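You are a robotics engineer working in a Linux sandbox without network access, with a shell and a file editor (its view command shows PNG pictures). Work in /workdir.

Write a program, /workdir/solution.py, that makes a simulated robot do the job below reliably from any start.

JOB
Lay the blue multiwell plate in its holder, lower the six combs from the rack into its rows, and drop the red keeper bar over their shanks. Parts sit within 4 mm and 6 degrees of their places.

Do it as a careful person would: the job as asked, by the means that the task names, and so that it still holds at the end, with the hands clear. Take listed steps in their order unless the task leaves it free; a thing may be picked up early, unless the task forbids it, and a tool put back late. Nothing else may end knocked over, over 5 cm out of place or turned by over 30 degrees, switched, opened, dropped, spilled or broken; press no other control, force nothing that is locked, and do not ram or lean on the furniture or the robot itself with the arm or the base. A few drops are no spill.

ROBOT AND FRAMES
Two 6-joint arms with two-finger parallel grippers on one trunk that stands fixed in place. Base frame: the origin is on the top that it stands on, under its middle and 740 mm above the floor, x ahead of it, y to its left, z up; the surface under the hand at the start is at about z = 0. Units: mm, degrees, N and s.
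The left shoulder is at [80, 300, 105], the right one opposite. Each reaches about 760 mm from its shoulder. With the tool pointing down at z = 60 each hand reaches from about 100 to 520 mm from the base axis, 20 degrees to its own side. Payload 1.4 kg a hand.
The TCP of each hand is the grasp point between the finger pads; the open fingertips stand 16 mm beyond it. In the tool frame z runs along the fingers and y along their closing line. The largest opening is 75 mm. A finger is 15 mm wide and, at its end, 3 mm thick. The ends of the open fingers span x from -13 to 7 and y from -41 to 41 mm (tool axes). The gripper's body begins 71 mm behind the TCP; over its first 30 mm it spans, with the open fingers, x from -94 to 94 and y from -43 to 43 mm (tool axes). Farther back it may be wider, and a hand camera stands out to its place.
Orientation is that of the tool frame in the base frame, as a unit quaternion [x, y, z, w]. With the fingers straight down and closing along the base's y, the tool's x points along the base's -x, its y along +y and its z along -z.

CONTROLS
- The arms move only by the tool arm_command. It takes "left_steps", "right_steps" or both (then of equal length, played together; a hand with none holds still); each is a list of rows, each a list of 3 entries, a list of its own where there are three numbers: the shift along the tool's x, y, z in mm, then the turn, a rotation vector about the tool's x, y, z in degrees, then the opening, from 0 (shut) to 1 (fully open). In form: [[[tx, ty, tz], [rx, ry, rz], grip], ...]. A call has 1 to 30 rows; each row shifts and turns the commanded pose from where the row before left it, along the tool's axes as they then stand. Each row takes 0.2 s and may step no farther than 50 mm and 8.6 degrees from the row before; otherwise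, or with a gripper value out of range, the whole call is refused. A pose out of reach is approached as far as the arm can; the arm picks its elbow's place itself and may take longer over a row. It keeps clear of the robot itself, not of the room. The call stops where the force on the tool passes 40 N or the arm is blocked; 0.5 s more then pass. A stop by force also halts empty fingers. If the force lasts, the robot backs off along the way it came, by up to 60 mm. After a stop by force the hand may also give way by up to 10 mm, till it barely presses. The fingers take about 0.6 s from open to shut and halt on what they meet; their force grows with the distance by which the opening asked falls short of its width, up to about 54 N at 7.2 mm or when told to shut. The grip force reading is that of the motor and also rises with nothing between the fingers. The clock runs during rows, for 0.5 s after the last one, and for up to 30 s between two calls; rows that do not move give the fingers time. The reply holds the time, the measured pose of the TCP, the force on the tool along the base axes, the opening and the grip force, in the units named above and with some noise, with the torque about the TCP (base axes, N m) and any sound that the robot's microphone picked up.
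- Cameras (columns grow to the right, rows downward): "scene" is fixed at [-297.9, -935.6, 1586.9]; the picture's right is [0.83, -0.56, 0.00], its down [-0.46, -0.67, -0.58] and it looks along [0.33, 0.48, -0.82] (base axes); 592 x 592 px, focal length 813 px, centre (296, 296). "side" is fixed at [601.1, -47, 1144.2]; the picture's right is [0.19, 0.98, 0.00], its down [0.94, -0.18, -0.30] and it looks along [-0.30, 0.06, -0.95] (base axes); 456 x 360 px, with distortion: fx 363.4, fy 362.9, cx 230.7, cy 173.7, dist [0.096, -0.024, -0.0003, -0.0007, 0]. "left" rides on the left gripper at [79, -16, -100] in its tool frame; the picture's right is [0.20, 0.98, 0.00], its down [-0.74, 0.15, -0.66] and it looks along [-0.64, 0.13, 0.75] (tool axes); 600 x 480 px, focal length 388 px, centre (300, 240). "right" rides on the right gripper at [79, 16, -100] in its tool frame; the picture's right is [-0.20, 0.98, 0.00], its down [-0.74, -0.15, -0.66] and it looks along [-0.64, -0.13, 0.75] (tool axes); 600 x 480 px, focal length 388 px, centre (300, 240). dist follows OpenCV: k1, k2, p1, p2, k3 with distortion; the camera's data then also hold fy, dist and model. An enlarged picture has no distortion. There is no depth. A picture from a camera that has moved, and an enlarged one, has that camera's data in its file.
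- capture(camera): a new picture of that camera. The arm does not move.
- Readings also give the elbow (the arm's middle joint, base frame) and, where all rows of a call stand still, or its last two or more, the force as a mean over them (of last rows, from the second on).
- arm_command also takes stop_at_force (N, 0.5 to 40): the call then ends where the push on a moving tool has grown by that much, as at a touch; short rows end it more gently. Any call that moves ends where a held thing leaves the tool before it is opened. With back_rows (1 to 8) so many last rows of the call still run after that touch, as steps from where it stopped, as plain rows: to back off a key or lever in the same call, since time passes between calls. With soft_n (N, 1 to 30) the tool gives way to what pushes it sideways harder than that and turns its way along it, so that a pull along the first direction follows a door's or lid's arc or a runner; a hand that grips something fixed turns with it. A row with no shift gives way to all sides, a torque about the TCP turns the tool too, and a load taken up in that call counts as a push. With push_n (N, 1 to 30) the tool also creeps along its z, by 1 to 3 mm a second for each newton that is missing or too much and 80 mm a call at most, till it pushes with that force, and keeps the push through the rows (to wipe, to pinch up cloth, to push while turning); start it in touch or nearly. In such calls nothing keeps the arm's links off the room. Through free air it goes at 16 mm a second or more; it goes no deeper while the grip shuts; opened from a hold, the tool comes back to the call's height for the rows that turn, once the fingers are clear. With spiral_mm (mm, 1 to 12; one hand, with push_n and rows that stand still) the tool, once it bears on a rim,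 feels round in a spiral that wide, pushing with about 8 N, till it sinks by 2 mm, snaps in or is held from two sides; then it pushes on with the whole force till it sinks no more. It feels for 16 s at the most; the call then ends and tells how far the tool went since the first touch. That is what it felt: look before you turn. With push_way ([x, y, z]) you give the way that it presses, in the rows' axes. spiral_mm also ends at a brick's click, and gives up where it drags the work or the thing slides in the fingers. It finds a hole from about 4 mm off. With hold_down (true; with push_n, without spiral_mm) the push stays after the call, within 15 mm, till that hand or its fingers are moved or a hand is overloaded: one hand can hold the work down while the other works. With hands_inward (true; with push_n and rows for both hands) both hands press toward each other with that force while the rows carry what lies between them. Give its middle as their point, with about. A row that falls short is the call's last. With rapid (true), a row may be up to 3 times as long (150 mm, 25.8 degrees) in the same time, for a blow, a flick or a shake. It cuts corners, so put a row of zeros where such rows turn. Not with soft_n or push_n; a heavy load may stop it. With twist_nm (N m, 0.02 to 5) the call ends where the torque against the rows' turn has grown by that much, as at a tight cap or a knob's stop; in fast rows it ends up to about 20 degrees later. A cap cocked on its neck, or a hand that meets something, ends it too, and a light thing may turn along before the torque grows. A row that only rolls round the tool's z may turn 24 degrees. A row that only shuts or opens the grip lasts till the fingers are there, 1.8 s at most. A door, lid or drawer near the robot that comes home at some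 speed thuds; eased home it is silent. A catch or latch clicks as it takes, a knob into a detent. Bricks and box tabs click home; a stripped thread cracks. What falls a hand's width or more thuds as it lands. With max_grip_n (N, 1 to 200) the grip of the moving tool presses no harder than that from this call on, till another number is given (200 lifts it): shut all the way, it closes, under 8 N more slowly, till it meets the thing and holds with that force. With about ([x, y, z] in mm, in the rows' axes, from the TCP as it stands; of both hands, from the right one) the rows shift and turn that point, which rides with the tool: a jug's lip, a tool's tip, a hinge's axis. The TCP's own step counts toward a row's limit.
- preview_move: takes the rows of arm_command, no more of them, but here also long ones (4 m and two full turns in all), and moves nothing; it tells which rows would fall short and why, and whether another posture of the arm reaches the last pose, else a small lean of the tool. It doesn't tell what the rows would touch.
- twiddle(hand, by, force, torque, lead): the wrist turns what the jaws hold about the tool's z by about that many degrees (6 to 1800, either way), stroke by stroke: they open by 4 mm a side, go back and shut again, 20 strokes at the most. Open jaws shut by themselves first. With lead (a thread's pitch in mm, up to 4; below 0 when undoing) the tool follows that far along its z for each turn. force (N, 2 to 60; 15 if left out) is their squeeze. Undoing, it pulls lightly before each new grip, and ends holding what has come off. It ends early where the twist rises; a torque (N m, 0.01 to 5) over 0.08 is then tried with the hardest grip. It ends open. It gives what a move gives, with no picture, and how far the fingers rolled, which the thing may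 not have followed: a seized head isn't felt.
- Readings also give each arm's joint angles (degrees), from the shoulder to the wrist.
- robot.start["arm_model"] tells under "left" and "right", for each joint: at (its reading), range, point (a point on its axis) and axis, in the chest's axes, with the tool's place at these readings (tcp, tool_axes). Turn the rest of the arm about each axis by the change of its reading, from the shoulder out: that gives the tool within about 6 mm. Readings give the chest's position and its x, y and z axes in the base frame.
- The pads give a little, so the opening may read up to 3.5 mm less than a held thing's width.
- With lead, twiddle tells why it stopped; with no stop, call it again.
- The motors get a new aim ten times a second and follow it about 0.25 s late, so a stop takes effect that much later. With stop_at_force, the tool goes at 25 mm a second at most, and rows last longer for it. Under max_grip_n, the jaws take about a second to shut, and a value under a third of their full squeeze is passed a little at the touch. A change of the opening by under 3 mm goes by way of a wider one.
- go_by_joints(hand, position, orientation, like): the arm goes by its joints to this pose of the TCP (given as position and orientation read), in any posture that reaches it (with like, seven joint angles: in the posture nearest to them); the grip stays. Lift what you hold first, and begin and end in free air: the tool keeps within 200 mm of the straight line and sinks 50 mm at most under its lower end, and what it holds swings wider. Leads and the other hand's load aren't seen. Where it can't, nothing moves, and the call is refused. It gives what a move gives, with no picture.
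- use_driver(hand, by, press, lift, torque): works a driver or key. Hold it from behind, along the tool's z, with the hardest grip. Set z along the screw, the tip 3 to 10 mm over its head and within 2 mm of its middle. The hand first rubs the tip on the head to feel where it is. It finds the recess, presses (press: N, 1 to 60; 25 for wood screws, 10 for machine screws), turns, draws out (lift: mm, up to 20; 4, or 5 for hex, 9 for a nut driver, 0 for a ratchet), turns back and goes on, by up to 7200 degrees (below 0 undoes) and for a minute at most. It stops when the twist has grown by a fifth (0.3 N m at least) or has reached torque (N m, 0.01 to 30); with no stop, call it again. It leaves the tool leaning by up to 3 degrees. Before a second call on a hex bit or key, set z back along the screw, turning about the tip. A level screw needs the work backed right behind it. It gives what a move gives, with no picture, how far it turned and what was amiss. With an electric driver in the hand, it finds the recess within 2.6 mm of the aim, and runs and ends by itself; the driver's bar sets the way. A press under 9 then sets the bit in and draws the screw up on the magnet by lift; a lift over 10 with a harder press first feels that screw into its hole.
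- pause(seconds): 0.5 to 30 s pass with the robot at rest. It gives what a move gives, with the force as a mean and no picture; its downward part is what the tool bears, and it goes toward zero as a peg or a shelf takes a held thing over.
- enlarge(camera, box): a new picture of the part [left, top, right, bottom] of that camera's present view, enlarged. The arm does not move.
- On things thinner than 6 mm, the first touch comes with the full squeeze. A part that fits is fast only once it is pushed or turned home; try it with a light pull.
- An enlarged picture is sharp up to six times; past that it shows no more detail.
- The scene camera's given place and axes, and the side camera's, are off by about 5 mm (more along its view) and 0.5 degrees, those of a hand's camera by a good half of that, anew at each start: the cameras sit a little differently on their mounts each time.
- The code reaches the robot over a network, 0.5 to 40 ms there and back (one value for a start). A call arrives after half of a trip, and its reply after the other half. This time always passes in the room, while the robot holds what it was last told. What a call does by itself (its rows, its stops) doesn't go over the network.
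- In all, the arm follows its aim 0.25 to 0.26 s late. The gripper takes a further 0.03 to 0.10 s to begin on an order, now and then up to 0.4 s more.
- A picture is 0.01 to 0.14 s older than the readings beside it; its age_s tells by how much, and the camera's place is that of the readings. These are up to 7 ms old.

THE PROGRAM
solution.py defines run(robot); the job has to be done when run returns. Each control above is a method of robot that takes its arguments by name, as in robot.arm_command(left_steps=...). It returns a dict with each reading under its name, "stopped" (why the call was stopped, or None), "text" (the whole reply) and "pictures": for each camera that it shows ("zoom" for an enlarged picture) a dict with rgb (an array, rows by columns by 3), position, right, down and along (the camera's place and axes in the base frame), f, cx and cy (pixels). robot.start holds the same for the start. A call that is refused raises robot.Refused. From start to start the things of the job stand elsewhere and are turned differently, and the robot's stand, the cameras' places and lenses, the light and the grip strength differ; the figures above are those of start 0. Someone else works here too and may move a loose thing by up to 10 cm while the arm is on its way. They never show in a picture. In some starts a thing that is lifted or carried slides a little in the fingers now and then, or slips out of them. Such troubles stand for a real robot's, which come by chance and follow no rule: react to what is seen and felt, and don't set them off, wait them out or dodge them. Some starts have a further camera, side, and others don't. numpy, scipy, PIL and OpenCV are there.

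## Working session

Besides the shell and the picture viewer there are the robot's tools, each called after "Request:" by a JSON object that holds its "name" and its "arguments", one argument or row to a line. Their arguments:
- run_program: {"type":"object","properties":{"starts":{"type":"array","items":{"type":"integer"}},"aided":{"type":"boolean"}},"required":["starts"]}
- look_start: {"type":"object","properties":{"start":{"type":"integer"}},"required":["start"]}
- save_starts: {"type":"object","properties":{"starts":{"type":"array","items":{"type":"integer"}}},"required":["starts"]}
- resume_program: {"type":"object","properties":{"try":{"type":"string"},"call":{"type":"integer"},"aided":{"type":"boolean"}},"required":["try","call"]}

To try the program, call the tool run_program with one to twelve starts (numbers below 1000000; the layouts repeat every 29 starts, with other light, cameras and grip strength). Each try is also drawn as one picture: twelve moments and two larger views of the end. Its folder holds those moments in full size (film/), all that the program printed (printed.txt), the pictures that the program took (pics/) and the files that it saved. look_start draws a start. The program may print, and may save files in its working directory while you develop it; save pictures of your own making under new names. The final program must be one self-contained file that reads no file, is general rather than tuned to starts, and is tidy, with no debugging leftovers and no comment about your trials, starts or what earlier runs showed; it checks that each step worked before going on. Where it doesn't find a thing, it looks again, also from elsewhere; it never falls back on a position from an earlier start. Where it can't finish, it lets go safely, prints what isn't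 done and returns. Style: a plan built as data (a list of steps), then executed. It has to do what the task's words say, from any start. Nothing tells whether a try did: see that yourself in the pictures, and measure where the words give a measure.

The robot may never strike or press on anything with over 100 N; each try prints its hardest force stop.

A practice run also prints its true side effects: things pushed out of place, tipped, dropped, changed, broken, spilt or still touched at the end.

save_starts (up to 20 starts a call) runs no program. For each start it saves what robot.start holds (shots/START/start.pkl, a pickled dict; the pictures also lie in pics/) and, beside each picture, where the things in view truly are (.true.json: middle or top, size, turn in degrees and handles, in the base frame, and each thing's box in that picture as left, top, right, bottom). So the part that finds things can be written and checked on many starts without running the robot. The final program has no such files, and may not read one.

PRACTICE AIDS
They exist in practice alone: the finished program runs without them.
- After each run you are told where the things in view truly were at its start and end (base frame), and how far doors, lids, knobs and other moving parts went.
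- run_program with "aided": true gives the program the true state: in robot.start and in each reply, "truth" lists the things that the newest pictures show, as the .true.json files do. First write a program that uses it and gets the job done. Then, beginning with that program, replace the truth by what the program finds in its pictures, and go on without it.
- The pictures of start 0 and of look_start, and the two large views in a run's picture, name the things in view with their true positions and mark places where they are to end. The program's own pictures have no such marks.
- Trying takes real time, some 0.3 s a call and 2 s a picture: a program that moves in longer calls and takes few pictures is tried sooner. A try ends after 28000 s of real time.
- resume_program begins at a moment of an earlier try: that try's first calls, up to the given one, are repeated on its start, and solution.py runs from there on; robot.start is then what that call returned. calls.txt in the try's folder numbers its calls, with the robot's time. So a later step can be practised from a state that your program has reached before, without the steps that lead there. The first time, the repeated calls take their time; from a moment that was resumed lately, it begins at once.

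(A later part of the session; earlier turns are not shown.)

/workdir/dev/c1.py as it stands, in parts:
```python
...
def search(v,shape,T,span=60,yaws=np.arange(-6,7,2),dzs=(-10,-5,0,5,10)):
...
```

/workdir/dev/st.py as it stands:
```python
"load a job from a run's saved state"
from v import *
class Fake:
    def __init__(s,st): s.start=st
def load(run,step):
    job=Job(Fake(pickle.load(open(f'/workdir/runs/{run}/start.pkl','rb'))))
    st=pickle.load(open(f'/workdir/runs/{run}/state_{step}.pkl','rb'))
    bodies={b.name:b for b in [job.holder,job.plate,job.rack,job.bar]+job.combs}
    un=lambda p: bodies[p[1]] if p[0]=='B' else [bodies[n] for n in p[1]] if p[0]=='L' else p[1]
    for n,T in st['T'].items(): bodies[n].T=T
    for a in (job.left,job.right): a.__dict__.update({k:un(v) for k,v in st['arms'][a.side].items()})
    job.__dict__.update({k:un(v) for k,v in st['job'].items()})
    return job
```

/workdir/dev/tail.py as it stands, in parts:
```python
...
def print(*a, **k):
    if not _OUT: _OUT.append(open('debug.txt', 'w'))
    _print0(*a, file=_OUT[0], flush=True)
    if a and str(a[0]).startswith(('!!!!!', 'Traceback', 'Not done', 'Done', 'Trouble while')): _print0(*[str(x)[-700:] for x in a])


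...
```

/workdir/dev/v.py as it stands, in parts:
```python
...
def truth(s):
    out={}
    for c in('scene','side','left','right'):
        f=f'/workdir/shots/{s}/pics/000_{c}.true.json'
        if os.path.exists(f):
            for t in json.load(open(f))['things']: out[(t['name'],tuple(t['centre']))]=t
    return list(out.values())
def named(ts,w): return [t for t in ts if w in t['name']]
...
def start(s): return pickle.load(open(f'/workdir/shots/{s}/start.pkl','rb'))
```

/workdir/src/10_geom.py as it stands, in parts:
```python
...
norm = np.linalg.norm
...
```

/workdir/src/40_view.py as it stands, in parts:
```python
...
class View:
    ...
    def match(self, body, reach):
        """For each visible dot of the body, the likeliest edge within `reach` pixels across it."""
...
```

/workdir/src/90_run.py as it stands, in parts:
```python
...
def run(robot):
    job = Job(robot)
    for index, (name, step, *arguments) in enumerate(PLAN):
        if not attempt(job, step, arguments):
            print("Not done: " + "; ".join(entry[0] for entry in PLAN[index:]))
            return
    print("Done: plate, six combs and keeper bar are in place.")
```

```bash
cd /workdir; sed -n '1,/!!!!!/p' runs/015_start16/debug.txt | cut -c1-170; echo; grep -h 'stray comb [0-9]*/' runs/015_*/debug.txt | sed 's/.*stray comb [0-9]*\///; s/ .*//' | sort | uniq -c | tr '\n' ' '; echo; sed -n '/step 3 /,/!!!!!/p' runs/015_start19/debug.txt | cut -c1-170 | head -24;  echo; sed -n '/step 6 /,/!!!!!/p' runs/015_start17/debug.txt | cut -c1-170 | head -28 | tail -14; for f in runs/015_*/debug.txt; do grep -B1 -A0 'left the tool' $f | grep '^ *[0-9]* t=' | sed "s|^|$(basename $(dirname $f)) |" | cut -c1-135; done
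```

```text
===== step 0 raise the hands (after call 0)
  1 t=2.5 l at [305.1 295.  223. ] miss [-0.6  0.3 -2.  -0.   0.2 -0.1] gap 75.1 F [0.0, 0.8, 0.2]  
  2 t=5.7 l at [150.5 116.  225.1] miss [ 0.5  1.  -0.9  0.1  0.   0.2] gap 75.1 F [0.7, -0.6, -0.4]  
  3 t=8.1 r at [ 397.4 -296.6  222. ] miss [ 1.2  0.  -3.   0.1  0.3 -0. ] gap 75.1 F [-1.2, 0.2, -1.4]  
  4 t=10.6 r at [ 150.2 -208.1  225.6] miss [ 0.2 -3.1 -0.4  0.4 -0.2 -0. ] gap 75.1 F [1.4, -0.1, 1.0]  
===== step 1 find the holder and the rack (after call 4)
   seek holder in 005_zoom: 365/0.83 [250.5 -76.3 68.6 | -0.3 0.2 0.2] off [-39.5 -31.3  -7.4  -0.3   0.2   0.2] 0.8s
  6 t=12.7 l at [112.2  74.3 225. ] miss [-0.8 -0.3 -1.  -0.1  0.3 -0.4] gap 75.1 F [0.5, 1.5, -0.8]  
   fit 007_leftF: fingers 100/0.76 | cam [-1.6 -1.7 -1.9  0.2 -0.1 -0. ]
   seek holder in 007_left: 334/0.85 [236.4 -123.6 128.5 | -8.2 -3.0 -0.6] off [-17.2 -38.7  52.5  -8.2  -2.9  -1. ] 0.5s
   fit 007_left: holder 330/0.84 | cam [-25.3   5.7  -0.5  -0.   -0.1  -0.1]
      holder [228.0 -79.6 76.0 | -0.0 -0.0 0.1] 
      left error [-0.6  1.   2.1  5.6 -1.7  1.   0.8  0.6]
  8 t=14.7 r at [ 117.6 -239.6  205.7] miss [-0.7  0.2 -0.3  0.3  0.   0.2] gap 75.1 F [0.7, 0.6, 0.5]  
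   fit 009_rightF: fingers 54/0.41 | cam [-2.   3.3  3.6 -0.1  0.  -0.1]
 10 t=15.9 r at [ 117.8 -241.3  205.9] miss [-0.5 -1.5 -0.1 -0.3  0.1 -0.6] gap 75.1 F [-0.7, -0.3, 0.3]  
   fit 011_rightF: fingers 54/0.41 | cam [-1.6  3.5  3.2 -0.1  0.  -0.1]
!!!!! step 1 call 11: the right hand can't reach its pose

      1 0.03       1 0.04       1 0.05       1 0.06       5 0.07       6 0.08       5 0.09       6 0.10       5 0.11       7 0.12       6 0.13       2 0.15       5 0.16       1 0.17       2 0.18       4 0.20       2 0.21       1 0.22       1 0.23       2 0.28       1 0.41       1 0.76       1 0.77       2 0.78 
===== step 3 lower comb 1 into its row (after call 43)
 44 t=56.8 l at [363.7 199.2 224.5] miss [-0.9 -0.1 -1.5  0.1  0.2 -0.7] gap 40.2 F [-0.7, 0.5, -1.2]  
 45 t=57.7 l at [364.8 197.8 194.2] miss [ 0.1 -1.4 -1.8  0.3  0.5 -0.4] gap 40.2 F [2.1, -0.7, 0.8]  
   seek comb 1 in 046_left: 76/0.48 [381.8 203.9 7.9 | -5.6 5.1 28.1] off [14.9  3.5 -0.1 -7.4  1.8 -0.2] 0.8s
   fit 046_left: comb 1 62/0.40 | cam [21.  31.9 11.5 -5.9  2.   0.1]
      comb 1 [379.8 217.5 8.0 | -1.3 0.0 27.7] truth off [17.1 19.   0. ] yaw -0.3 tilt 2
      left error [ 0.3  0.6  0.5 -0.   3.8 -2.1 -0.8 -2.4]
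 47 t=59.9 l at [376.  218.1 163.2] miss [-0.2 -1.   0.2  0.1  0.1  0. ] gap 40.2 F [-0.8, -0.1, 0.6]  
   seek comb 1 in 048_left: 59/0.55 [374.2 209.8 -2.3 | -2.6 10.9 28.6] off [ -5.6  -7.8 -10.3  -6.2   9.    1. ] 1.0s
   fit 048_left: comb 1 52/0.49 | cam [26.4  9.4 23.6 -6.1  7.   1. ]
      comb 1 [400.7 220.4 8.1 | -3.2 0.1 28.9] truth off [36.8 23.9  0. ] yaw 0.9 tilt 2
      left error [ 0.3  0.1 -0.8 -0.2  4.7 -2.7 -0.8 -2.4]
 49 t=61.6 l at [394.  226.  165.3] miss [-1.   0.3  2.3 -0.1 -0.3 -0. ] gap 40.2 F [-0.2, -0.8, 0.0]  
   fit 048_leftF: stray comb 19/0.11 | cam 
      stray comb [421.8 182.6 10.8 | -3.0 0.3 28.8] 
 50 t=63.0 l at [395.1 225.7 144.3] miss [ 0.  -0.   3.4 -0.2 -0.5 -0.1] gap 40.2 F [-0.1, -0.6, 0.6]  
 51 t=64.0 l at [396.4 225.8 142.6] miss [ 1.3  0.2  1.7  0.  -0.4  0. ] gap 40.2 F [0.0, -0.2, 1.4]  
 52 t=64.9 l at [396.2 225.3 142.7] miss [ 1.1 -0.4  1.8  0.1 -0.5 -0.1] gap 40.2 F [0.2, -0.7, 2.6]  
 53 t=66.5 l at [396.3 225.5 142.6] miss [ 1.2 -0.1  1.7  0.1 -0.5 -0.1] gap 21.1 F [-0.1, 0.2, 1.9]  
!!!!! step 3 call 53: the fingers missed the comb 1
===== step 3 lower comb 1 into its row (after call 57)
   fit 058_right: holder 208/0.80 | cam [ 1.8 -4.4 -0.8  0.3  0.3  0.1]
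      right error [-0.2  0.1  0.1 -0.8  2.   3.   0.3  0.1]
   fit 058_right: comb 1 62/0.20 | cam 

   fit 176_leftF: stray comb 19/0.13 | cam 
      stray comb [283.7 272.6 10.4 | -0.9 -0.5 -20.5] 
178 t=215.5 l at [296.6 316.7 140. ] miss [ 0.1  0.7 -1.  -0.3 -0.2 -0. ] gap 40.1 F [0.9, -0.1, 0.8]  
179 t=217.2 l at [296.4 316.  140.3] miss [-0.1 -0.  -0.7 -0.5 -0.2 -0.2] gap 15.2 F [-0.2, -1.4, 0.3]  
180 t=219.8 l at [297.6 314.4 249.8] miss [ 1.7 -0.2  7.5 -0.4 -2.5 -0.2] gap 0.0 F [-0.7, 0.9, -1.5]  
   fit 181_left: comb 4 25/0.09 | cam 
      comb 4 [313.3 310.8 117.1 | -1.4 -3.2 -18.6] truth off [ 14.    8.8 109. ] yaw 0.4 tilt 2
   seek comb 4 in 181_left: 34/0.26 [302.4 295.9 88.8 | 4.2 21.9 -7.6] off [ -3.5 -17.7 -28.9   9.4  22.8  10.6] 0.6s
!!!!! step 6 call 181: the comb 4 isn't to be seen in the hand
===== step 6 lower comb 4 into its row (after call 184)
   fit 185_right: holder 194/0.80 | cam [ 0.1  0.2 -0.2 -0.   0.   0.1]
      right error [-0.1 -0.3  0.9  0.5 -0.3 -1.7  2.1  1.5]
   fit 185_right: comb 4 34/0.13 | cam 
   fit 186_zoom: comb 4 15/0.12 | cam 
015_start12 154 t=182.9 l at [340.1 -69.6 140.3] miss [ 1.5 -1.8  1.6 -0.9 -0.7 -0.2] gap 23.6 F [-1.2, -0.1, 1.9]  
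015_start12 155 t=183.9 l at [340.5 -69.1 144.6] miss [0. 0. 0. 0. 0. 0.] gap 23.2 F [0.1, -0.4, 0.2] stopped in row 3 (left hand): the
015_start13 129 t=146.8 l at [383.  248.5 141.3] miss [-0.3  0.1  0.3  0.  -0.2  0.2] gap 15.1 F [0.3, -1.3, 0.3]  
015_start13 130 t=148.8 l at [386.  248.4 208. ] miss [0. 0. 0. 0. 0. 0.] gap 0.0 F [0.7, 0.1, 2.4] stopped in row 8 (left hand): the h
015_start17  59 t=71.1 l at [256.  191.9 141. ] miss [ 0.8  0.3 -0.  -0.   0.1  0.1] gap 15.1 F [-0.9, -0.9, 1.1]  
015_start17  60 t=73.6 l at [259.  192.7 226.5] miss [0. 0. 0. 0. 0. 0.] gap 0.0 F [-1.1, -2.0, -1.7] stopped in row 10 (left hand): th
015_start4 187 t=206.6 l at [282.1 354.8 141.5] miss [-0.3 -1.   0.5 -0.1 -0.4 -0.1] gap 15.1 F [0.6, -1.1, 1.3]  
015_start4 188 t=208.6 l at [285.8 356.3 201.6] miss [0. 0. 0. 0. 0. 0.] gap 0.0 F [1.1, -0.8, 1.3] stopped in row 8 (left hand): the h
015_start8  82 t=92.1 l at [392.2 -25.4 140.3] miss [ 2.2 -4.2  2.6 -0.6 -0.3  0. ] gap 23.9 F [0.3, 0.3, 2.9]  
015_start8  83 t=93.2 l at [392.1 -24.4 142.7] miss [0. 0. 0. 0. 0. 0.] gap 23.0 F [0.3, -0.2, 0.8] stopped in row 3 (left hand): the h
015_start8 124 t=138.5 l at [362.2 -25.2 140.3] miss [ 0.6 -2.1  1.8 -0.8 -0.5  0. ] gap 23.7 F [-1.4, 0.6, 1.7]  
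015_start8 125 t=139.6 l at [361.  -24.2 145.5] miss [0. 0. 0. 0. 0. 0.] gap 23.0 F [0.5, -0.6, 1.0] stopped in row 3 (left hand): the 
```

```bash
cd /workdir; ls runs/015_start7/ | grep -i '04[5-9]\|05[0-1]'; ls runs/015_start17 | grep '_18[0-5]'; ls runs/015_start19 | grep '_0[45]'; cat dev/tile.py
```

```text
o_046_left.jpg
o_046_left_sc.jpg
o_048_left.jpg
o_048_leftF.jpg
o_048_left_sc.jpg
o_181_left.jpg
o_181_left_sc.jpg
o_185_right.jpg
o_040_left.jpg
o_041_zoom.jpg
o_046_left.jpg
o_046_left_sc.jpg
o_048_left.jpg
o_048_leftF.jpg
o_048_left_sc.jpg
o_058_right.jpg
o_059_zoom.jpg
import sys,cv2,numpy as np
out=sys.argv[1]; n=int(sys.argv[2]); fs=sys.argv[3:]
ims=[cv2.imread(f) for f in fs]
H=max(i.shape[0] for i in ims);W=max(i.shape[1] for i in ims)
r=(len(ims)+n-1)//n
c=np.zeros((r*H,n*W,3),np.uint8)
for k,i in enumerate(ims):
    i=i.copy(); cv2.putText(i,fs[k].split('/')[-1][:-4],(4,16),0,.55,(0,255,255),1)
    c[k//n*H:k//n*H+i.shape[0],k%n*W:k%n*W+i.shape[1]]=i
cv2.imwrite(out,c)
```

```bash
cd /workdir; python dev/tile.py v/a.png 2 runs/015_start7/o_048_left.jpg runs/015_start7/o_048_leftF.jpg runs/015_start19/o_046_left.jpg runs/015_start16/o_009_rightF.jpg; sed -n '/step 3 /,/!!!!!/p' runs/015_start7/debug.txt | cut -c1-170 | head -16; sed -n '/step 1 /,/step 2 /p' runs/015_start19/debug.txt | cut -c1-170
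```

```text
===== step 3 lower comb 1 into its row (after call 43)
 44 t=55.6 l at [343.2 174.9 225.4] miss [-1.5 -0.9 -0.6 -0.  -0.2 -0.6] gap 40.0 F [-2.2, 1.8, -4.0]  
 45 t=56.6 l at [344.1 175.2 195.6] miss [-0.6 -0.6 -0.4  0.2  0.4 -0.3] gap 40.0 F [2.4, -2.6, 2.5]  
   seek comb 1 in 046_left: 132/0.87 [344.3 180.5 6.0 | -1.2 0.4 16.2] off [-2.6  3.5 -2.  -1.3  0.   0.4] 0.6s
   fit 046_left: comb 1 131/0.86 | cam [-1.8  8.8  0.7 -0.9 -0.3  0.4]
      comb 1 [345.6 183.0 8.0 | -1.0 0.0 16.2] truth off [-10.7   8.2  -0. ] yaw 0.2 tilt 2
      left error [-0.4 -0.5  1.5  1.7 -0.3  2.1 -1.2  4.8]
 47 t=58.5 l at [342.9 184.  163.7] miss [ 0.2 -0.1  0.7  0.2  0.   0. ] gap 40.0 F [0.2, -1.2, 0.2]  
   seek comb 1 in 048_left: 159/0.81 [345.1 182.0 6.7 | -1.1 0.3 16.2] off [-0.5 -1.1 -1.3 -0.2  0.3 -0. ] 0.8s
   fit 048_left: comb 1 159/0.81 | cam [ 1.2 -0.5  0.1 -0.2 -0.   0.1]
      comb 1 [346.8 182.1 8.0 | -1.1 0.0 16.2] truth off [-9.5  7.5 -0. ] yaw 0.2 tilt 2
      left error [-0.4 -0.5  1.4  1.6 -0.1  2.  -1.2  4.8]
 49 t=60.1 l at [343.4 183.7 163.2] miss [-0.5  0.2  0.2  0.2 -0.  -0.1] gap 40.0 F [0.7, 0.3, 0.3]  
   fit 048_leftF: stray comb 83/0.78 | cam 
      stray comb [358.5 142.2 7.6 | -1.0 -0.6 15.9] 
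!!!!! step 3 call 49: the rack has been moved
===== step 1 find the holder and the rack (after call 4)
   seek holder in 005_zoom: 319/0.90 [303.3 -69.4 85.6 | -0.1 -0.1 0.5] off [ 13.3 -24.4   9.6  -0.1  -0.1   0.5] 0.6s
  6 t=11.9 l at [165.9  89.3 225.6] miss [-2.7  1.  -0.4  0.3  0.2 -0. ] gap 74.9 F [-0.7, 0.8, -1.4]  
   fit 007_leftF: fingers 115/0.88 | cam [-2.3  3.2  0.2 -0.1 -0.2 -0.1]
   seek holder in 007_left: 328/0.85 [302.2 -74.2 75.8 | -1.8 2.6 1.3] off [-7.7 -3.7 -0.2 -1.8  2.5  0.9] 0.9s
   fit 007_left: holder 327/0.84 | cam [2.7 3.1 0.1 0.  0.  0. ]
      holder [312.8 -67.3 76.0 | -0.0 0.0 0.5] 
      left error [ 0.2  0.1  0.2  0.   2.4 -2.  -0.1  0. ]
  8 t=14.1 r at [ 173.4 -229.2  224.6] miss [-0.9 -0.7 -1.4 -0.3 -0.  -0.2] gap 74.9 F [-0.6, 1.5, -1.1]  
   fit 009_rightF: fingers 101/0.77 | cam [ 1.6  0.5 -0.4 -0.1 -0.   0. ]
   seek holder in 009_right: 330/0.85 [297.8 -59.7 74.7 | 0.1 0.5 4.5] off [-15.    7.6  -1.3   0.1   0.5   4. ] 0.9s
   fit 009_right: holder 328/0.85 | cam [ 1.9 -4.3  0.1 -0.   0.   0.2]
      holder [313.7 -70.6 76.0 | -0.0 0.0 0.8] 
      right error [-0.7 -0.1  0.1 -0.8  1.6  2.5 -0.3  0.8]
   seek holder in 010_zoom: 309/0.87 [303.4 -69.4 85.6 | -0.1 -0.1 0.5] off [-10.3   1.2   9.6  -0.1  -0.1  -0.3] 1.0s
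   fit 010_zoom: holder 309/0.87 | cam [-0.1  0.3 -0.1 -0.  -0.  -0. ]
   seek rack in 011_zoom: 250/0.90 [315.9 292.0 1.4 | -1.6 -0.5 28.5] off [-29.1  22.    1.4  -1.5  -0.8  28.5] 1.4s
===== step 2 lay the plate in its holder (after call 11)
```

View /workdir/v/a.png

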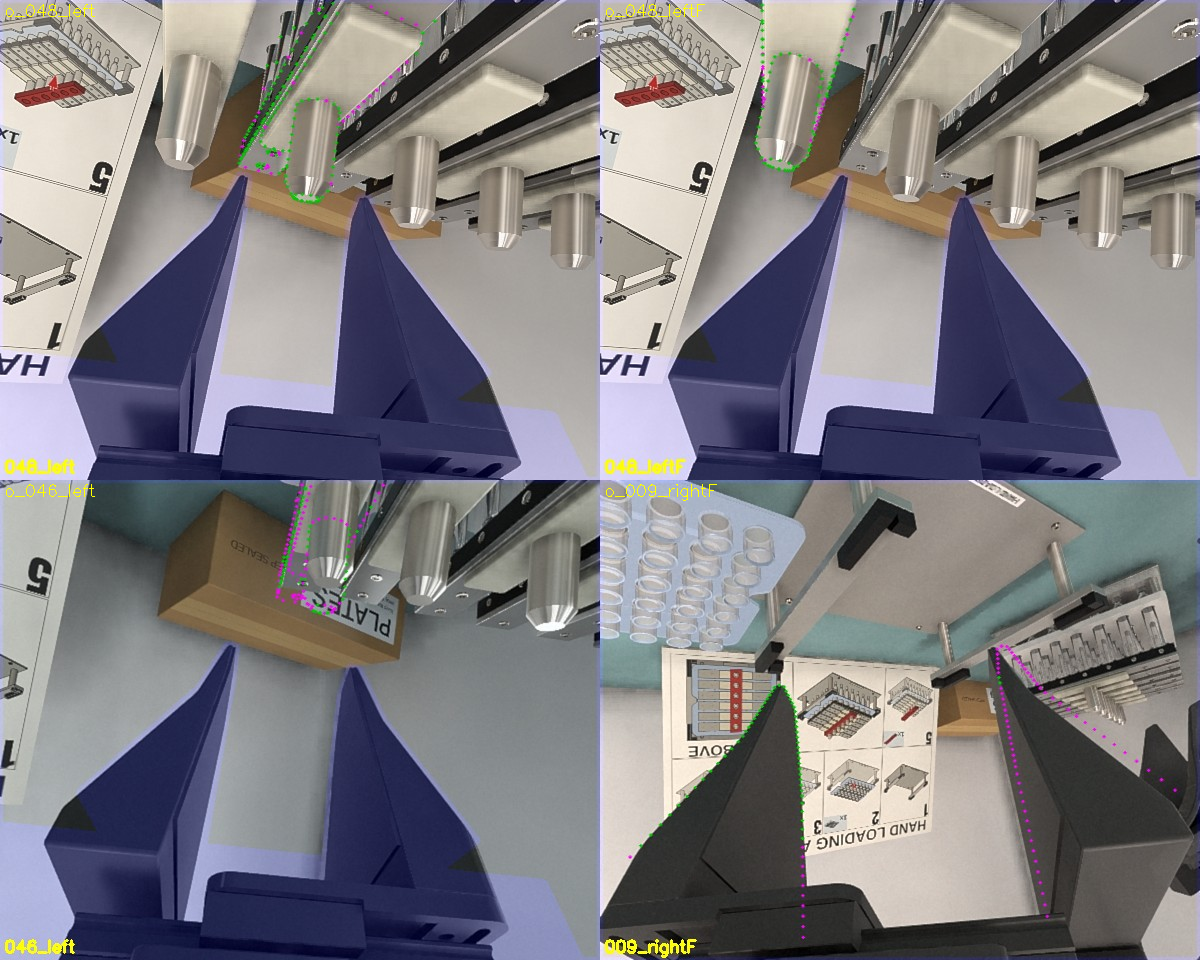

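```bash
cd /workdir; grep -n 'seek rack\|seek holder\|holder \[' runs/015_start7/debug.txt | cut -c1-170; ls runs/015_start7 | grep '_sr'; grep -h 'seek rack' runs/01[45]_*/debug.txt | cut -c1-90; grep -h 'fingers [0-9]' runs/01[45]_*/debug.txt | sed 's/.*fingers //; s/| cam//' | tr '\n' ';'; python dev/tile.py v/a.png 2 $(ls runs/015_start7/*_sr.jpg | head -3) runs/014_start8/o_303_zoom_sr.jpg
```

```text
7:   seek holder in 005_zoom: 164/0.93 [261.4 -73.0 76.9 | -0.2 0.0 0.2] off [-28.6 -28.    0.9  -0.2   0.    0.2] 0.6s
10:   seek holder in 007_left: 326/0.86 [253.5 -93.5 96.0 | -1.8 -2.0 -2.3] off [ -8.6 -21.5  20.   -1.9  -2.   -2.6] 0.5s
12:      holder [254.3 -77.8 76.0 | 0.0 -0.0 0.1] 
16:   seek holder in 009_right: 310/0.81 [271.7 -64.6 100.3 | 2.3 -2.9 -2.5] off [17.4 13.2 24.3  2.2 -3.  -2.5] 0.5s
18:      holder [251.3 -70.0 76.0 | -0.0 -0.0 -0.1] 
20:   seek holder in 010_zoom: 154/0.93 [261.9 -72.6 76.5 | -0.2 -0.0 0.1] off [10.6 -2.6  0.5 -0.2 -0.   0.3] 0.5s
22:   seek rack in 011_zoom: 335/0.73 [318.0 277.3 0.5 | -0.3 0.2 15.8] off [-27.    7.3   0.5  -0.4   0.1  15.8] 1.1s
117:   seek rack in 055_zoom: 306/0.70 [319.1 280.4 -1.3 | -0.2 0.1 15.9] off [ 0.8  2.4 -1.3 -0.3  0.1  0. ] 1.2s
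144:   seek rack in 068_zoom: 261/0.65 [319.3 280.1 -1.0 | -0.3 0.0 15.9] off [ 1.1  1.5 -1.  -0.3 -0.   0. ] 1.2s
170:   seek rack in 080_zoom: 257/0.65 [319.3 280.2 -1.1 | -0.3 0.0 15.9] off [ 0.7  1.5 -1.1 -0.3 -0.   0. ] 1.3s
o_011_zoom_sr.jpg
o_055_zoom_sr.jpg
o_068_zoom_sr.jpg
o_080_zoom_sr.jpg
   seek rack in 011_zoom: 1248/0.89 [428.2 292.2 -1.4 | -0.2 -0.1 1.7] off [83.2 22.2 -1.4
   seek rack in 065_zoom: 1195/0.87 [427.6 291.0 -0.3 | -0.3 -0.0 1.7] off [ 6.6 -8.2 -0.3
   seek rack in 123_zoom: 1008/0.86 [427.5 291.1 0.0 | -0.0 -0.1 1.7] off [ 4.8 -0.2  0.  
   seek rack in 252_zoom: 456/0.87 [422.6 282.7 9.7 | 0.0 0.3 2.0] off [  0.7 -10.5   9.7 
   seek rack in 318_zoom: 288/0.86 [430.9 296.5 -6.2 | -1.1 -0.7 1.2] off [10.   3.6 -6.2 
   seek rack in 011_zoom: 434/0.63 [279.7 273.4 0.9 | -1.3 -0.5 -22.0] off [-65.3   3.4   
   seek rack in 011_zoom: 370/0.84 [376.3 268.6 -1.8 | 0.3 -0.0 4.7] off [31.3 -1.4 -1.8  
   seek rack in 094_zoom: 364/0.83 [376.7 269.0 -2.0 | 0.3 -0.2 4.6] off [ 6.4  0.9 -2.   
   seek rack in 141_zoom: 317/0.76 [374.5 263.7 1.2 | 0.2 -0.2 4.6] off [ 4.2 -4.1  1.2  0
   seek rack in 011_zoom: 923/0.81 [372.5 287.2 3.7 | -0.3 -0.0 -24.7] off [ 27.5  17.2   
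   seek rack in 011_zoom: 724/0.70 [301.0 241.4 2.3 | -0.3 -0.1 5.5] off [-44.  -28.6   2.
   seek rack in 011_zoom: 780/0.77 [293.6 334.8 -1.1 | -0.1 -0.1 11.9] off [-51.4  64.8  -
   seek rack in 275_zoom: 185/0.84 [292.9 329.8 2.8 | 0.5 0.2 12.3] off [ 2.2 -2.   2.8  0
   seek rack in 011_zoom: 984/0.79 [379.0 269.4 -0.6 | -0.1 -0.0 -14.4] off [ 34.   -0.6  
   seek rack in 011_zoom: 911/0.69 [346.6 229.9 3.3 | -0.2 -0.1 -16.2] off [  1.6 -40.1   
   seek rack in 011_zoom: 291/0.77 [333.2 237.2 0.0 | -0.4 -0.0 15.6] off [-11.8 -32.8   0
   seek rack in 011_zoom: 185/0.35 [400.4 238.9 4.7 | -2.5 -0.0 -0.4] off [ 55.4 -31.1   4
   seek rack in 013_left: 952/0.78 [400.5 291.8 -5.6 | 0.4 0.7 -0.8] off [55.5 21.8 -5.6  
   seek rack in 303_zoom: 37/0.67 [407.7 285.3 -0.0 | -1.8 0.1 -1.7] off [ 2.9 -7.  -0.  -
   seek rack in 305_left: 269/0.80 [403.2 291.7 -0.2 | 0.4 0.3 -0.5] off [-1.5 -0.6 -0.2  
   seek rack in 011_zoom: 1247/0.89 [428.0 292.4 -1.5 | -0.2 -0.1 1.7] off [83.  22.4 -1.5
   seek rack in 011_zoom: 1029/0.78 [429.8 260.5 2.0 | -0.2 -0.2 7.3] off [84.8 -9.5  2.  
   seek rack in 011_zoom: 1010/0.79 [396.4 267.1 -2.1 | 0.1 -0.1 -24.7] off [ 51.4  -2.9  
   seek rack in 136_zoom: 716/0.81 [396.2 266.0 -1.1 | -0.0 -0.1 -24.8] off [ 2.6  0.9 -1.
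   seek rack in 011_zoom: 946/0.80 [361.4 327.2 2.4 | -0.3 -0.0 -20.9] off [ 16.4  57.2   
   seek rack in 011_zoom: 353/0.69 [292.7 289.1 0.5 | -0.0 -0.1 -18.7] off [-52.3  19.1   
   seek rack in 066_zoom: 425/0.70 [292.9 289.6 0.5 | -0.2 0.0 -18.8] off [ 1.6 -1.7  0.5 
   seek rack in 187_zoom: 137/0.51 [293.5 289.7 -0.1 | 0.2 -0.0 -18.7] off [ 1.8 -5.1 -0.1
   seek rack in 011_zoom: 758/0.80 [371.6 213.5 -0.6 | -0.2 -0.3 3.9] off [ 26.6 -56.5  -0
   seek rack in 011_zoom: 250/0.90 [315.9 292.0 1.4 | -1.6 -0.5 28.5] off [-29.1  22.    1
   seek rack in 060_zoom: 298/0.88 [315.8 293.2 -0.4 | -1.2 -0.3 28.5] off [-1.   0.5 -0.4
   seek rack in 011_zoom: 532/0.65 [304.9 238.1 2.5 | -0.3 -0.1 5.4] off [-40.1 -31.9   2.
   seek rack in 011_zoom: 777/0.76 [293.8 334.3 -0.8 | -0.1 -0.1 12.0] off [-51.2  64.3  -
   seek rack in 194_zoom: 351/0.73 [291.0 322.2 9.6 | -0.5 -0.1 11.8] off [  1.5 -11.9   9
   seek rack in 011_zoom: 335/0.73 [318.0 277.3 0.5 | -0.3 0.2 15.8] off [-27.    7.3   0.
   seek rack in 055_zoom: 306/0.70 [319.1 280.4 -1.3 | -0.2 0.1 15.9] off [ 0.8  2.4 -1.3 
   seek rack in 068_zoom: 261/0.65 [319.3 280.1 -1.0 | -0.3 0.0 15.9] off [ 1.1  1.5 -1.  
   seek rack in 080_zoom: 257/0.65 [319.3 280.2 -1.1 | -0.3 0.0 15.9] off [ 0.7  1.5 -1.1 
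   seek rack in 011_zoom: 153/0.50 [409.8 288.1 -1.5 | -0.6 -0.3 -1.2] off [64.8 18.1 -1.5
102/0.77  [-2.8 -2.7  0.   0.  -0.2  0.1];94/0.71  [ 2.1  0.9  0.1 -0.2 -0.1  0.1];105/0.80  [ 2.2  0.9 -0.3 -0.3 -0.2  0.1];93/0.70  [ 2.1 -0.6  2.3 -0.1 -0.1  0.1];98/0.74  [ 4.1 -3.1 -8.   0.2 -0.  -0.1];98/0.75  [ 1.  -1.3  7.7 -0.1  0.   0.1];98/0.75  [-3.5  0.1  2.9  0.1 -0.3 -0. ];100/0.77  [-5.3 -3.9  6.7 -0.1 -0.2  0.2];103/0.78  [-0.1  0.6 -3.2 -0.3 -0.2  0.1];103/0.78  [ 2.8 -1.3 -1.8 -0.  -0.1  0.1];103/0.78  [-2.6 -0.   0.9  0.1 -0.2 -0.1];96/0.73  [-1.3  3.4  3.9 -0.1 -0.2  0. ];108/0.82  [ 3.2 -0.1  0.7  0.3 -0.1 -0.2];97/0.73  [ 0.7  0.7  3.4  0.  -0.   0. ];99/0.75  [ 3.7 -1.9 -2.9 -0.  -0.   0. ];104/0.79  [-0.5 -1.3 -2.5  0.1 -0.2  0.1];100/0.76  [ 1.3 -1.1  1.2  0.2 -0.2 -0.2];90/0.68  [ 3.7  1.  -2.3 -0.1 -0.1  0.1];104/0.79  [ 3.2 -2.4 -4.8 -0.1 -0.2  0. ];108/0.82  [ 1.  -2.3  0.2  0.  -0.1  0.2];102/0.77  [-2.8 -2.7  0.   0.  -0.2  0.1];97/0.73  [ 2.1  0.9  0.1 -0.2 -0.1  0.1];101/0.77  [-0.1 -1.1  1.3  0.1 -0.1 -0.1];106/0.80  [ 0.1  2.  -0.9  0.1 -0.1 -0.1];115/0.89  [-7.2  3.   6.8 -0.  -0.2 -0.1];101/0.77  [-2.4  0.4  0.6 -0.2 -0.2  0.1];104/0.79  [ 0.1 -1.8  1.5  0.   0.   0. ];93/0.70  [-0.6  3.7  1.  -0.2 -0.1  0. ];100/0.76  [-1.6 -1.7 -1.9  0.2 -0.1 -0. ];54/0.41  [-2.   3.3  3.6 -0.1  0.  -0.1];54/0.41  [-1.6  3.5  3.2 -0.1  0.  -0.1];104/0.79  [-1.5 -1.8 -1.9  0.2 -0.1 -0. ];59/0.45  [-0.9  4.   2.  -0.2 -0.  -0. ];52/0.39  [-1.6  3.5  3.2 -0.1 -0.  -0.1];104/0.79  [-1.6 -1.8 -1.9  0.2 -0.  -0.1];56/0.42  [-2.5  2.8  4.4 -0.1  0.  -0.1];57/0.43  [-1.8  3.4  3.4 -0.1  0.  -0.1];101/0.77  [-1.5 -1.7 -2.   0.2 -0.1 -0. ];58/0.44  [-2.2  3.   4.  -0.1  0.  -0.1];54/0.41  [-1.5  3.6  3.1 -0.1  0.  -0.1];111/0.84  [ 0.4  2.2 -0.7  0.2 -0.1 -0.2];89/0.67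  [ 1.7 -0.8  4.3 -0.1  0.   0.1];99/0.75  [-0.1  0.1 -2.9  0.1 -0.2 -0.1];96/0.73  [-0.2 -1.5  0.8  0.  -0.2  0.1];115/0.88  [-2.3  3.2  0.2 -0.1 -0.2 -0.1];101/0.77  [ 1.6  0.5 -0.4 -0.1 -0.   0. ];102/0.77  [-0.1  0.6 -3.1 -0.2 -0.3  0.1];107/0.81  [ 2.7 -1.3 -1.7 -0.  -0.1  0.1];101/0.77  [-2.7 -0.   1.   0.1 -0.2 -0.1];95/0.72  [-1.4  3.4  3.8 -0.1 -0.2 -0. ];102/0.77  [ 1.3 -1.1  1.3  0.2 -0.2 -0.2];87/0.66  [ 3.7  1.  -2.3 -0.1 -0.   0.1];105/0.80  [ 3.2 -2.4 -4.8 -0.1 -0.2  0.1];110/0.83  [ 1.  -2.3  0.1  0.  -0.1  0.2];
```

View /workdir/v/a.png

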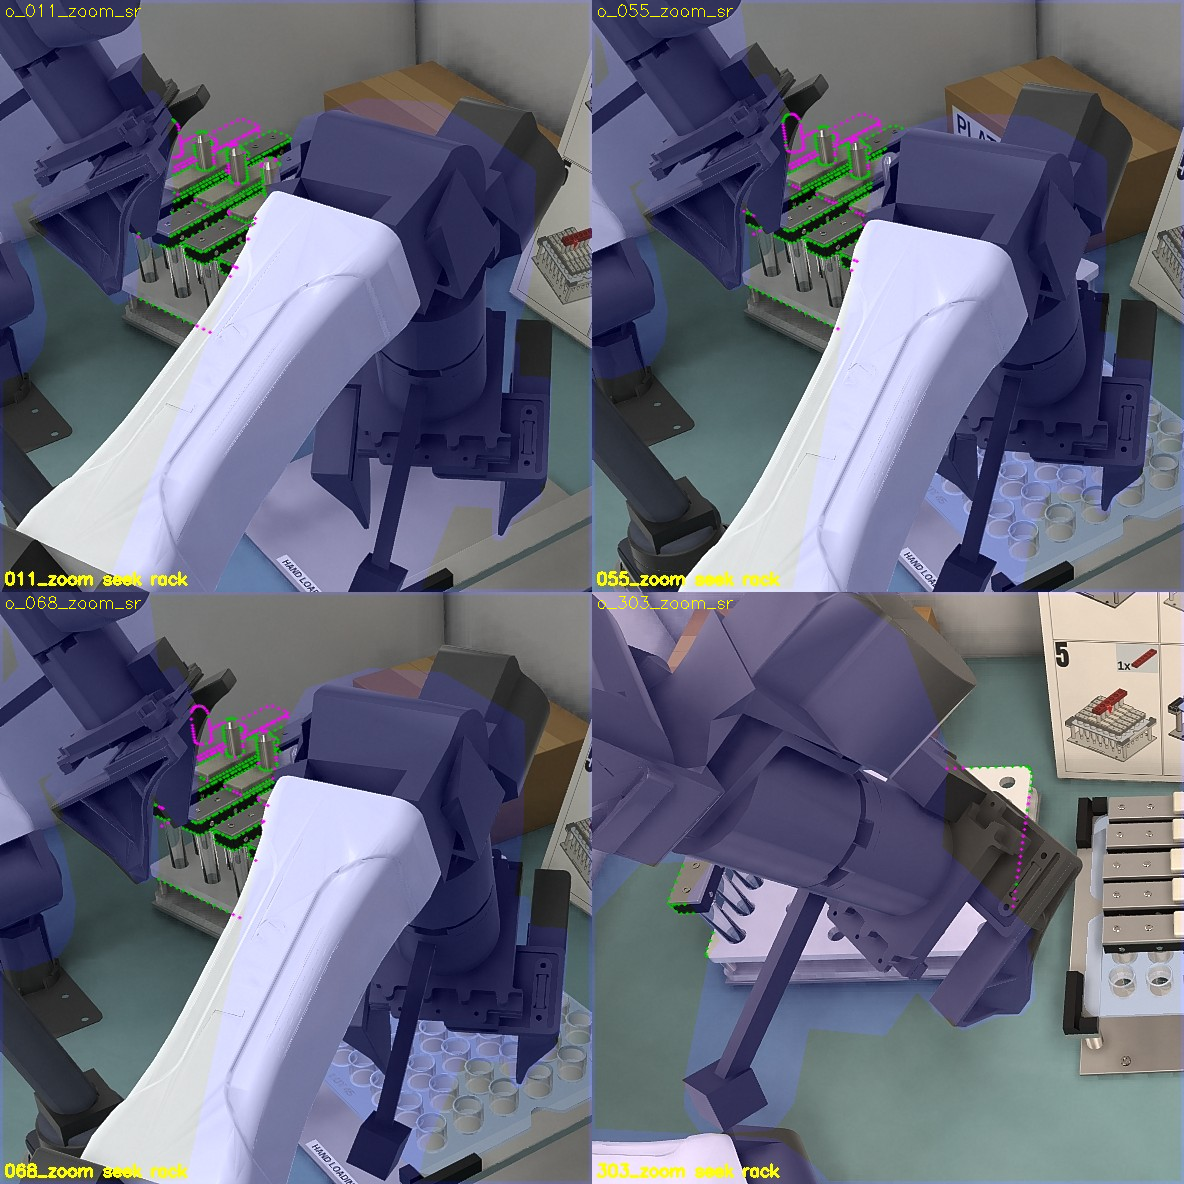

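```bash
cd /workdir/dev; cat > stats.py <<'EOF'
import re,glob,sys,numpy as np,collections
np.set_printoptions(suppress=True,precision=2,linewidth=200)
S=collections.defaultdict(list)
for f in sorted(sum([glob.glob(f'/workdir/runs/{p}_*/debug.txt') for p in sys.argv[1:]],[])):
    L=open(f).read().split('\n'); run=f.split('/')[-2]; held=False
    for i,l in enumerate(L):
        m=re.match(r'\s+seek (\D+?)( \d)? in (\d+)_(\w+): (\d+)/([\d.]+)',l)
        if m:
            nxt=re.match(r'\s+fit (\d+)_(\w+): \D+?( \d)? (\d+)/([\d.]+) \| cam (.*)',L[i+1])
            kind='register' if nxt and nxt[6].strip() else 'seek'
            S[kind,m[1],m[4]].append((float(m[6]),int(m[5]),run[:3]+'.'+run[9:]+':'+m[3]))
            if kind=='register': S['register2',m[1],m[4]].append((float(nxt[5]),int(nxt[4]),run[:3]+'.'+run[9:]+':'+m[3]))
        m=re.match(r'\s+fit (\d+)_(left|right): (\D+?)( \d)? (\d+)/([\d.]+) \| cam (.*)',l)
        if m and 'seek' not in L[i-1]:
            S['fit'+('cam' if m[7].strip() else ''),m[3],m[2]].append((float(m[6]),int(m[5]),run[:3]+'.'+run[9:]+':'+m[1]))
for k in sorted(S):
    v=sorted(S[k]); a=np.array([x[0] for x in v]); h=np.array([x[1] for x in v])
    print(*k,len(v),np.percentile(a,[10,50]),'hits',np.percentile(h,[2,50]).round(),' '.join(f'{x[0]}/{x[1]}@{x[2]}' for x in v if .25<x[0]<.62)[:330])
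EOF
python stats.py 014 015; cat > t2.py <<'EOF'
from st import *
import re
np.set_printoptions(suppress=True,precision=0,linewidth=200)
for f in sorted(glob.glob('/workdir/runs/015*/debug.txt'))+[f'/workdir/runs/014_start{s}/debug.txt' for s in (2,5,6,10,11)]:
    s=int(f.split('start')[1].split('/')[0]); c=named(truth(s),'tube case')[0]['centre']; H=np.array([c[0]-330,c[1]+425])
    t=open(f).read(); p=np.array(re.search(r'seek holder in \d+_zoom: \S+ \[(.*?)\|',t)[1].split(),float)
    eye=np.array(start(s)['pictures']['scene']['position']); p=(eye+(p-eye)*(76-eye[2])/(p[2]-eye[2]))[:2]
    q=[np.array(x.split()[:2],float)-H for x in re.findall(r'      holder \[(.*?)\|',t)[:2]]
    print(s,p-H,*q,round(norm(eye-[*H,76])))
EOF
python t2.py
```

```text
fit comb left 452 [0.73 0.8 ] hits [132. 194.] 0.53/49@015.19:075 0.56/54@015.19:088 0.57/124@015.0:230 0.59/57@015.19:081 0.61/63@015.19:073
fit comb right 238 [0.78 0.85] hits [ 50. 238.] 
fit keeper bar left 34 [0.36 0.81] hits [17. 82.] 
fit keeper bar right 46 [0.77 0.92] hits [ 55. 129.] 0.36/50@014.6:270 0.39/56@015.17:305
fit plate left 46 [0.78 0.83] hits [62. 96.] 
fit plate right 76 [0.66 0.69] hits [148. 170.] 0.6/144@014.11:026 0.61/145@014.11:032 0.61/155@014.7:031
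fitcam holder left 164 [0.74 0.83] hits [155. 200.] 
fitcam holder right 616 [0.72 0.83] hits [  0. 196.] 0.31/4@014.8:049 0.38/3@015.12:037 0.4/8@014.11:032 0.52/13@014.0:034 0.54/14@015.0:031 0.56/15@015.17:034 0.6/9@014.10:036 0.61/14@014.10:043
register comb left 267 [0.75 0.82] hits [ 77. 163.] 0.46/73@015.19:088 0.48/76@015.19:046 0.49/78@015.19:063 0.54/49@015.19:066 0.55/59@015.19:048
register holder left 25 [0.78 0.85] hits [293. 326.] 
register holder right 21 [0.78 0.82] hits [280. 312.] 
register holder zoom 21 [0.8  0.84] hits [152. 250.] 
register keeper bar right 34 [0.9  0.97] hits [102. 132.] 
register plate right 42 [0.76 0.81] hits [205. 244.] 
register2 comb left 267 [0.75 0.81] hits [116. 164.] 0.4/62@015.19:046 0.49/52@015.19:048 0.52/82@015.19:063 0.55/50@015.19:066
register2 holder left 25 [0.77 0.84] hits [292. 326.] 
register2 holder right 21 [0.78 0.81] hits [279. 311.] 
register2 holder zoom 21 [0.79 0.84] hits [152. 251.] 
register2 keeper bar right 34 [0.88 0.97] hits [101. 135.] 
register2 plate right 42 [0.75 0.81] hits [203. 243.] 
seek comb left 1 [0.26 0.26] hits [34. 34.] 0.26/34@015.17:181
seek comb right 328 [0.82 0.88] hits [112. 260.] 
seek holder zoom 25 [0.76 0.83] hits [160. 265.] 
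seek keeper bar left 31 [0.9  0.96] hits [ 92. 111.] 
seek keeper bar right 2 [0.98 0.99] hits [196. 198.] 
seek keeper bar zoom 20 [0.58 0.99] hits [ 61. 199.] 0.33/57@015.19:276 0.34/68@015.8:289 0.61/122@015.15:272
seek plate left 55 [0.88 0.92] hits [109. 128.] 
seek plate right 1 [0.69 0.69] hits [296. 296.] 
seek plate zoom 21 [0.51 0.74] hits [107. 433.] 0.44/107@014.8:015 0.46/108@015.8:013 0.51/298@015.3:013 0.55/159@015.19:013
seek rack left 2 [0.78 0.79] hits [283. 610.] 
seek rack zoom 37 [0.64 0.77] hits [109. 425.] 0.35/185@014.8:011 0.5/153@015.8:011 0.51/137@015.17:187
0 [-26. -12.] [3. 1.] [ 3. -0.] 1867
12 [ 2. -3.] [22. -0.] [16.  2.] 1109
13 [-5. -6.] [14.  0.] [18. -0.] 1062
15 [-4. -3.] [6. 3.] [ 8. -2.] 1049
16 [ -4. -13.] [-30.  -8.] [-29.  -7.] 1116
17 [  0. -12.] [7. 0.] [3. 3.] 1113
18 [-11.  -6.] [-2. -1.] [ 8. -2.] 1109
19 [2. 1.] [5. 5.] [6. 1.] 690
3 [-6. -2.] [ 1. -2.] [ 8. -1.] 1091
4 [9. 8.] [15.  2.] [-0.  4.] 1085
7 [ 4. -0.] [-4. -6.] [-7.  2.] 1052
8 [-7.  0.] [ 6. -2.] [ 8. -2.] 680
2 [-5. -6.] [4. 0.] [-4.  4.] 1086
5 [-7. -2.] [ 2. -2.] [ 9. -3.] 1039
6 [12.  0.] [3. 1.] [ 5. -1.] 1485
10 [1. 4.] [4. 3.] [-0.  5.] 1458
11 [ 1. -5.] [6. 4.] [2. 3.] 1063
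```

```bash
cd /workdir; grep -B12 -A8 '230_left: comb' runs/015_start0/debug.txt | cut -c1-170 | head -40; python dev/tile.py v/a.png 2 runs/014_start8/o_013_left_sr.jpg runs/015_start0/o_230_left.jpg
```

```text
   seek comb 5 in 226_right: 218/0.87 [264.5 -20.7 101.8 | 0.5 0.3 -89.7] off [-0.7  0.4  0.5  0.4  0.1  0.9] 0.5s
   fit 226_right: comb 5 212/0.84 | cam 
   fit 227_zoom: comb 5 51/0.65 | cam 
      comb 5 [265.3 -19.7 101.5 | 0.4 0.4 -89.6] truth off [ 2.8  0.8 -0.5] yaw -0.6 tilt 0
   fit 225_left: holder 26/0.90, plate 9/0.35, comb 1 44/0.37, comb 2 23/0.29, comb 3 1/0.04, comb 4 0/0.00 | cam [ 1.6 -5.2 -5.3 -0.4 -0.1  0.4]
   fit 226_right: holder 189/0.77, plate 100/0.83, comb 1 51/0.53, comb 2 50/0.47, comb 3 48/0.53, comb 4 99/0.59, comb 5 211/0.83 | cam [ 0.5  0.1  0.7 -0.   0.1 -0. ]
   fit 227_zoom: holder 198/0.84, plate 66/0.78, comb 1 243/0.88, comb 2 193/0.78, comb 3 101/0.67, comb 4 19/0.63, comb 5 47/0.57 | cam [ 0.   0.1 -0.2  0.   0.  -0. ]
   fit 225_left: holder 15/0.50, plate 9/0.32, comb 1 46/0.36, comb 2 20/0.23, comb 3 7/0.27, comb 4 0/0.00, comb 5 138/0.62 | cam [ 0.4  1.  -0.9 -0.4  0.1 -0. ]
      comb 5 [264.5 -20.4 101.5 | -0.1 0.2 -89.5] truth off [ 2.6  0.4 -0.5] yaw -0.5 tilt 0
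      left error [-1.  -1.3  1.4 -0.9 -0.9  1.4 -0.8  9. ]
228 t=275.9 l at [264.8  -6.2 247.5] miss [ 0.4  0.3 -1.5  0.4  0.   0.5] gap 15.0 F [0.9, 0.2, -2.4]  
229 t=276.8 l at [264.2  -6.6 247.9] miss [-0.3 -0.1 -1.1  0.1  0.1  0. ] gap 15.0 F [0.6, -1.0, -1.1]  
   fit 230_left: comb 5 124/0.57 | cam 
      comb 5 [264.5 -21.3 101.7 | 0.4 -0.2 -90.6] truth off [ 3.   0.9 -0.3] yaw -0.6 tilt 0
   seek comb 5 in 230_left: 155/0.75 [261.6 -12.6 103.8 | -0.8 -1.7 -91.2] off [-2.9  9.3  2.3 -1.7  0.8 -0.6] 0.7s
   fit 231_right: holder 188/0.76 | cam [-0.1  0.  -0.1  0.  -0.  -0. ]
      right error [ 0.3 -0.1  0.8  0.3  0.6 -3.7 -0.2  1.9]
   seek comb 5 in 231_right: 221/0.88 [263.2 -22.1 102.1 | 0.4 0.1 -90.7] off [ 1.6 -9.5 -1.6  1.8 -1.2  0.5] 0.7s
   fit 231_right: comb 5 220/0.87 | cam 
   fit 232_zoom: comb 5 48/0.60 | cam 
      comb 5 [263.9 -21.5 101.9 | 0.4 0.1 -90.8] truth off [ 2.4  0.4 -0.1] yaw -0.8 tilt 0
```

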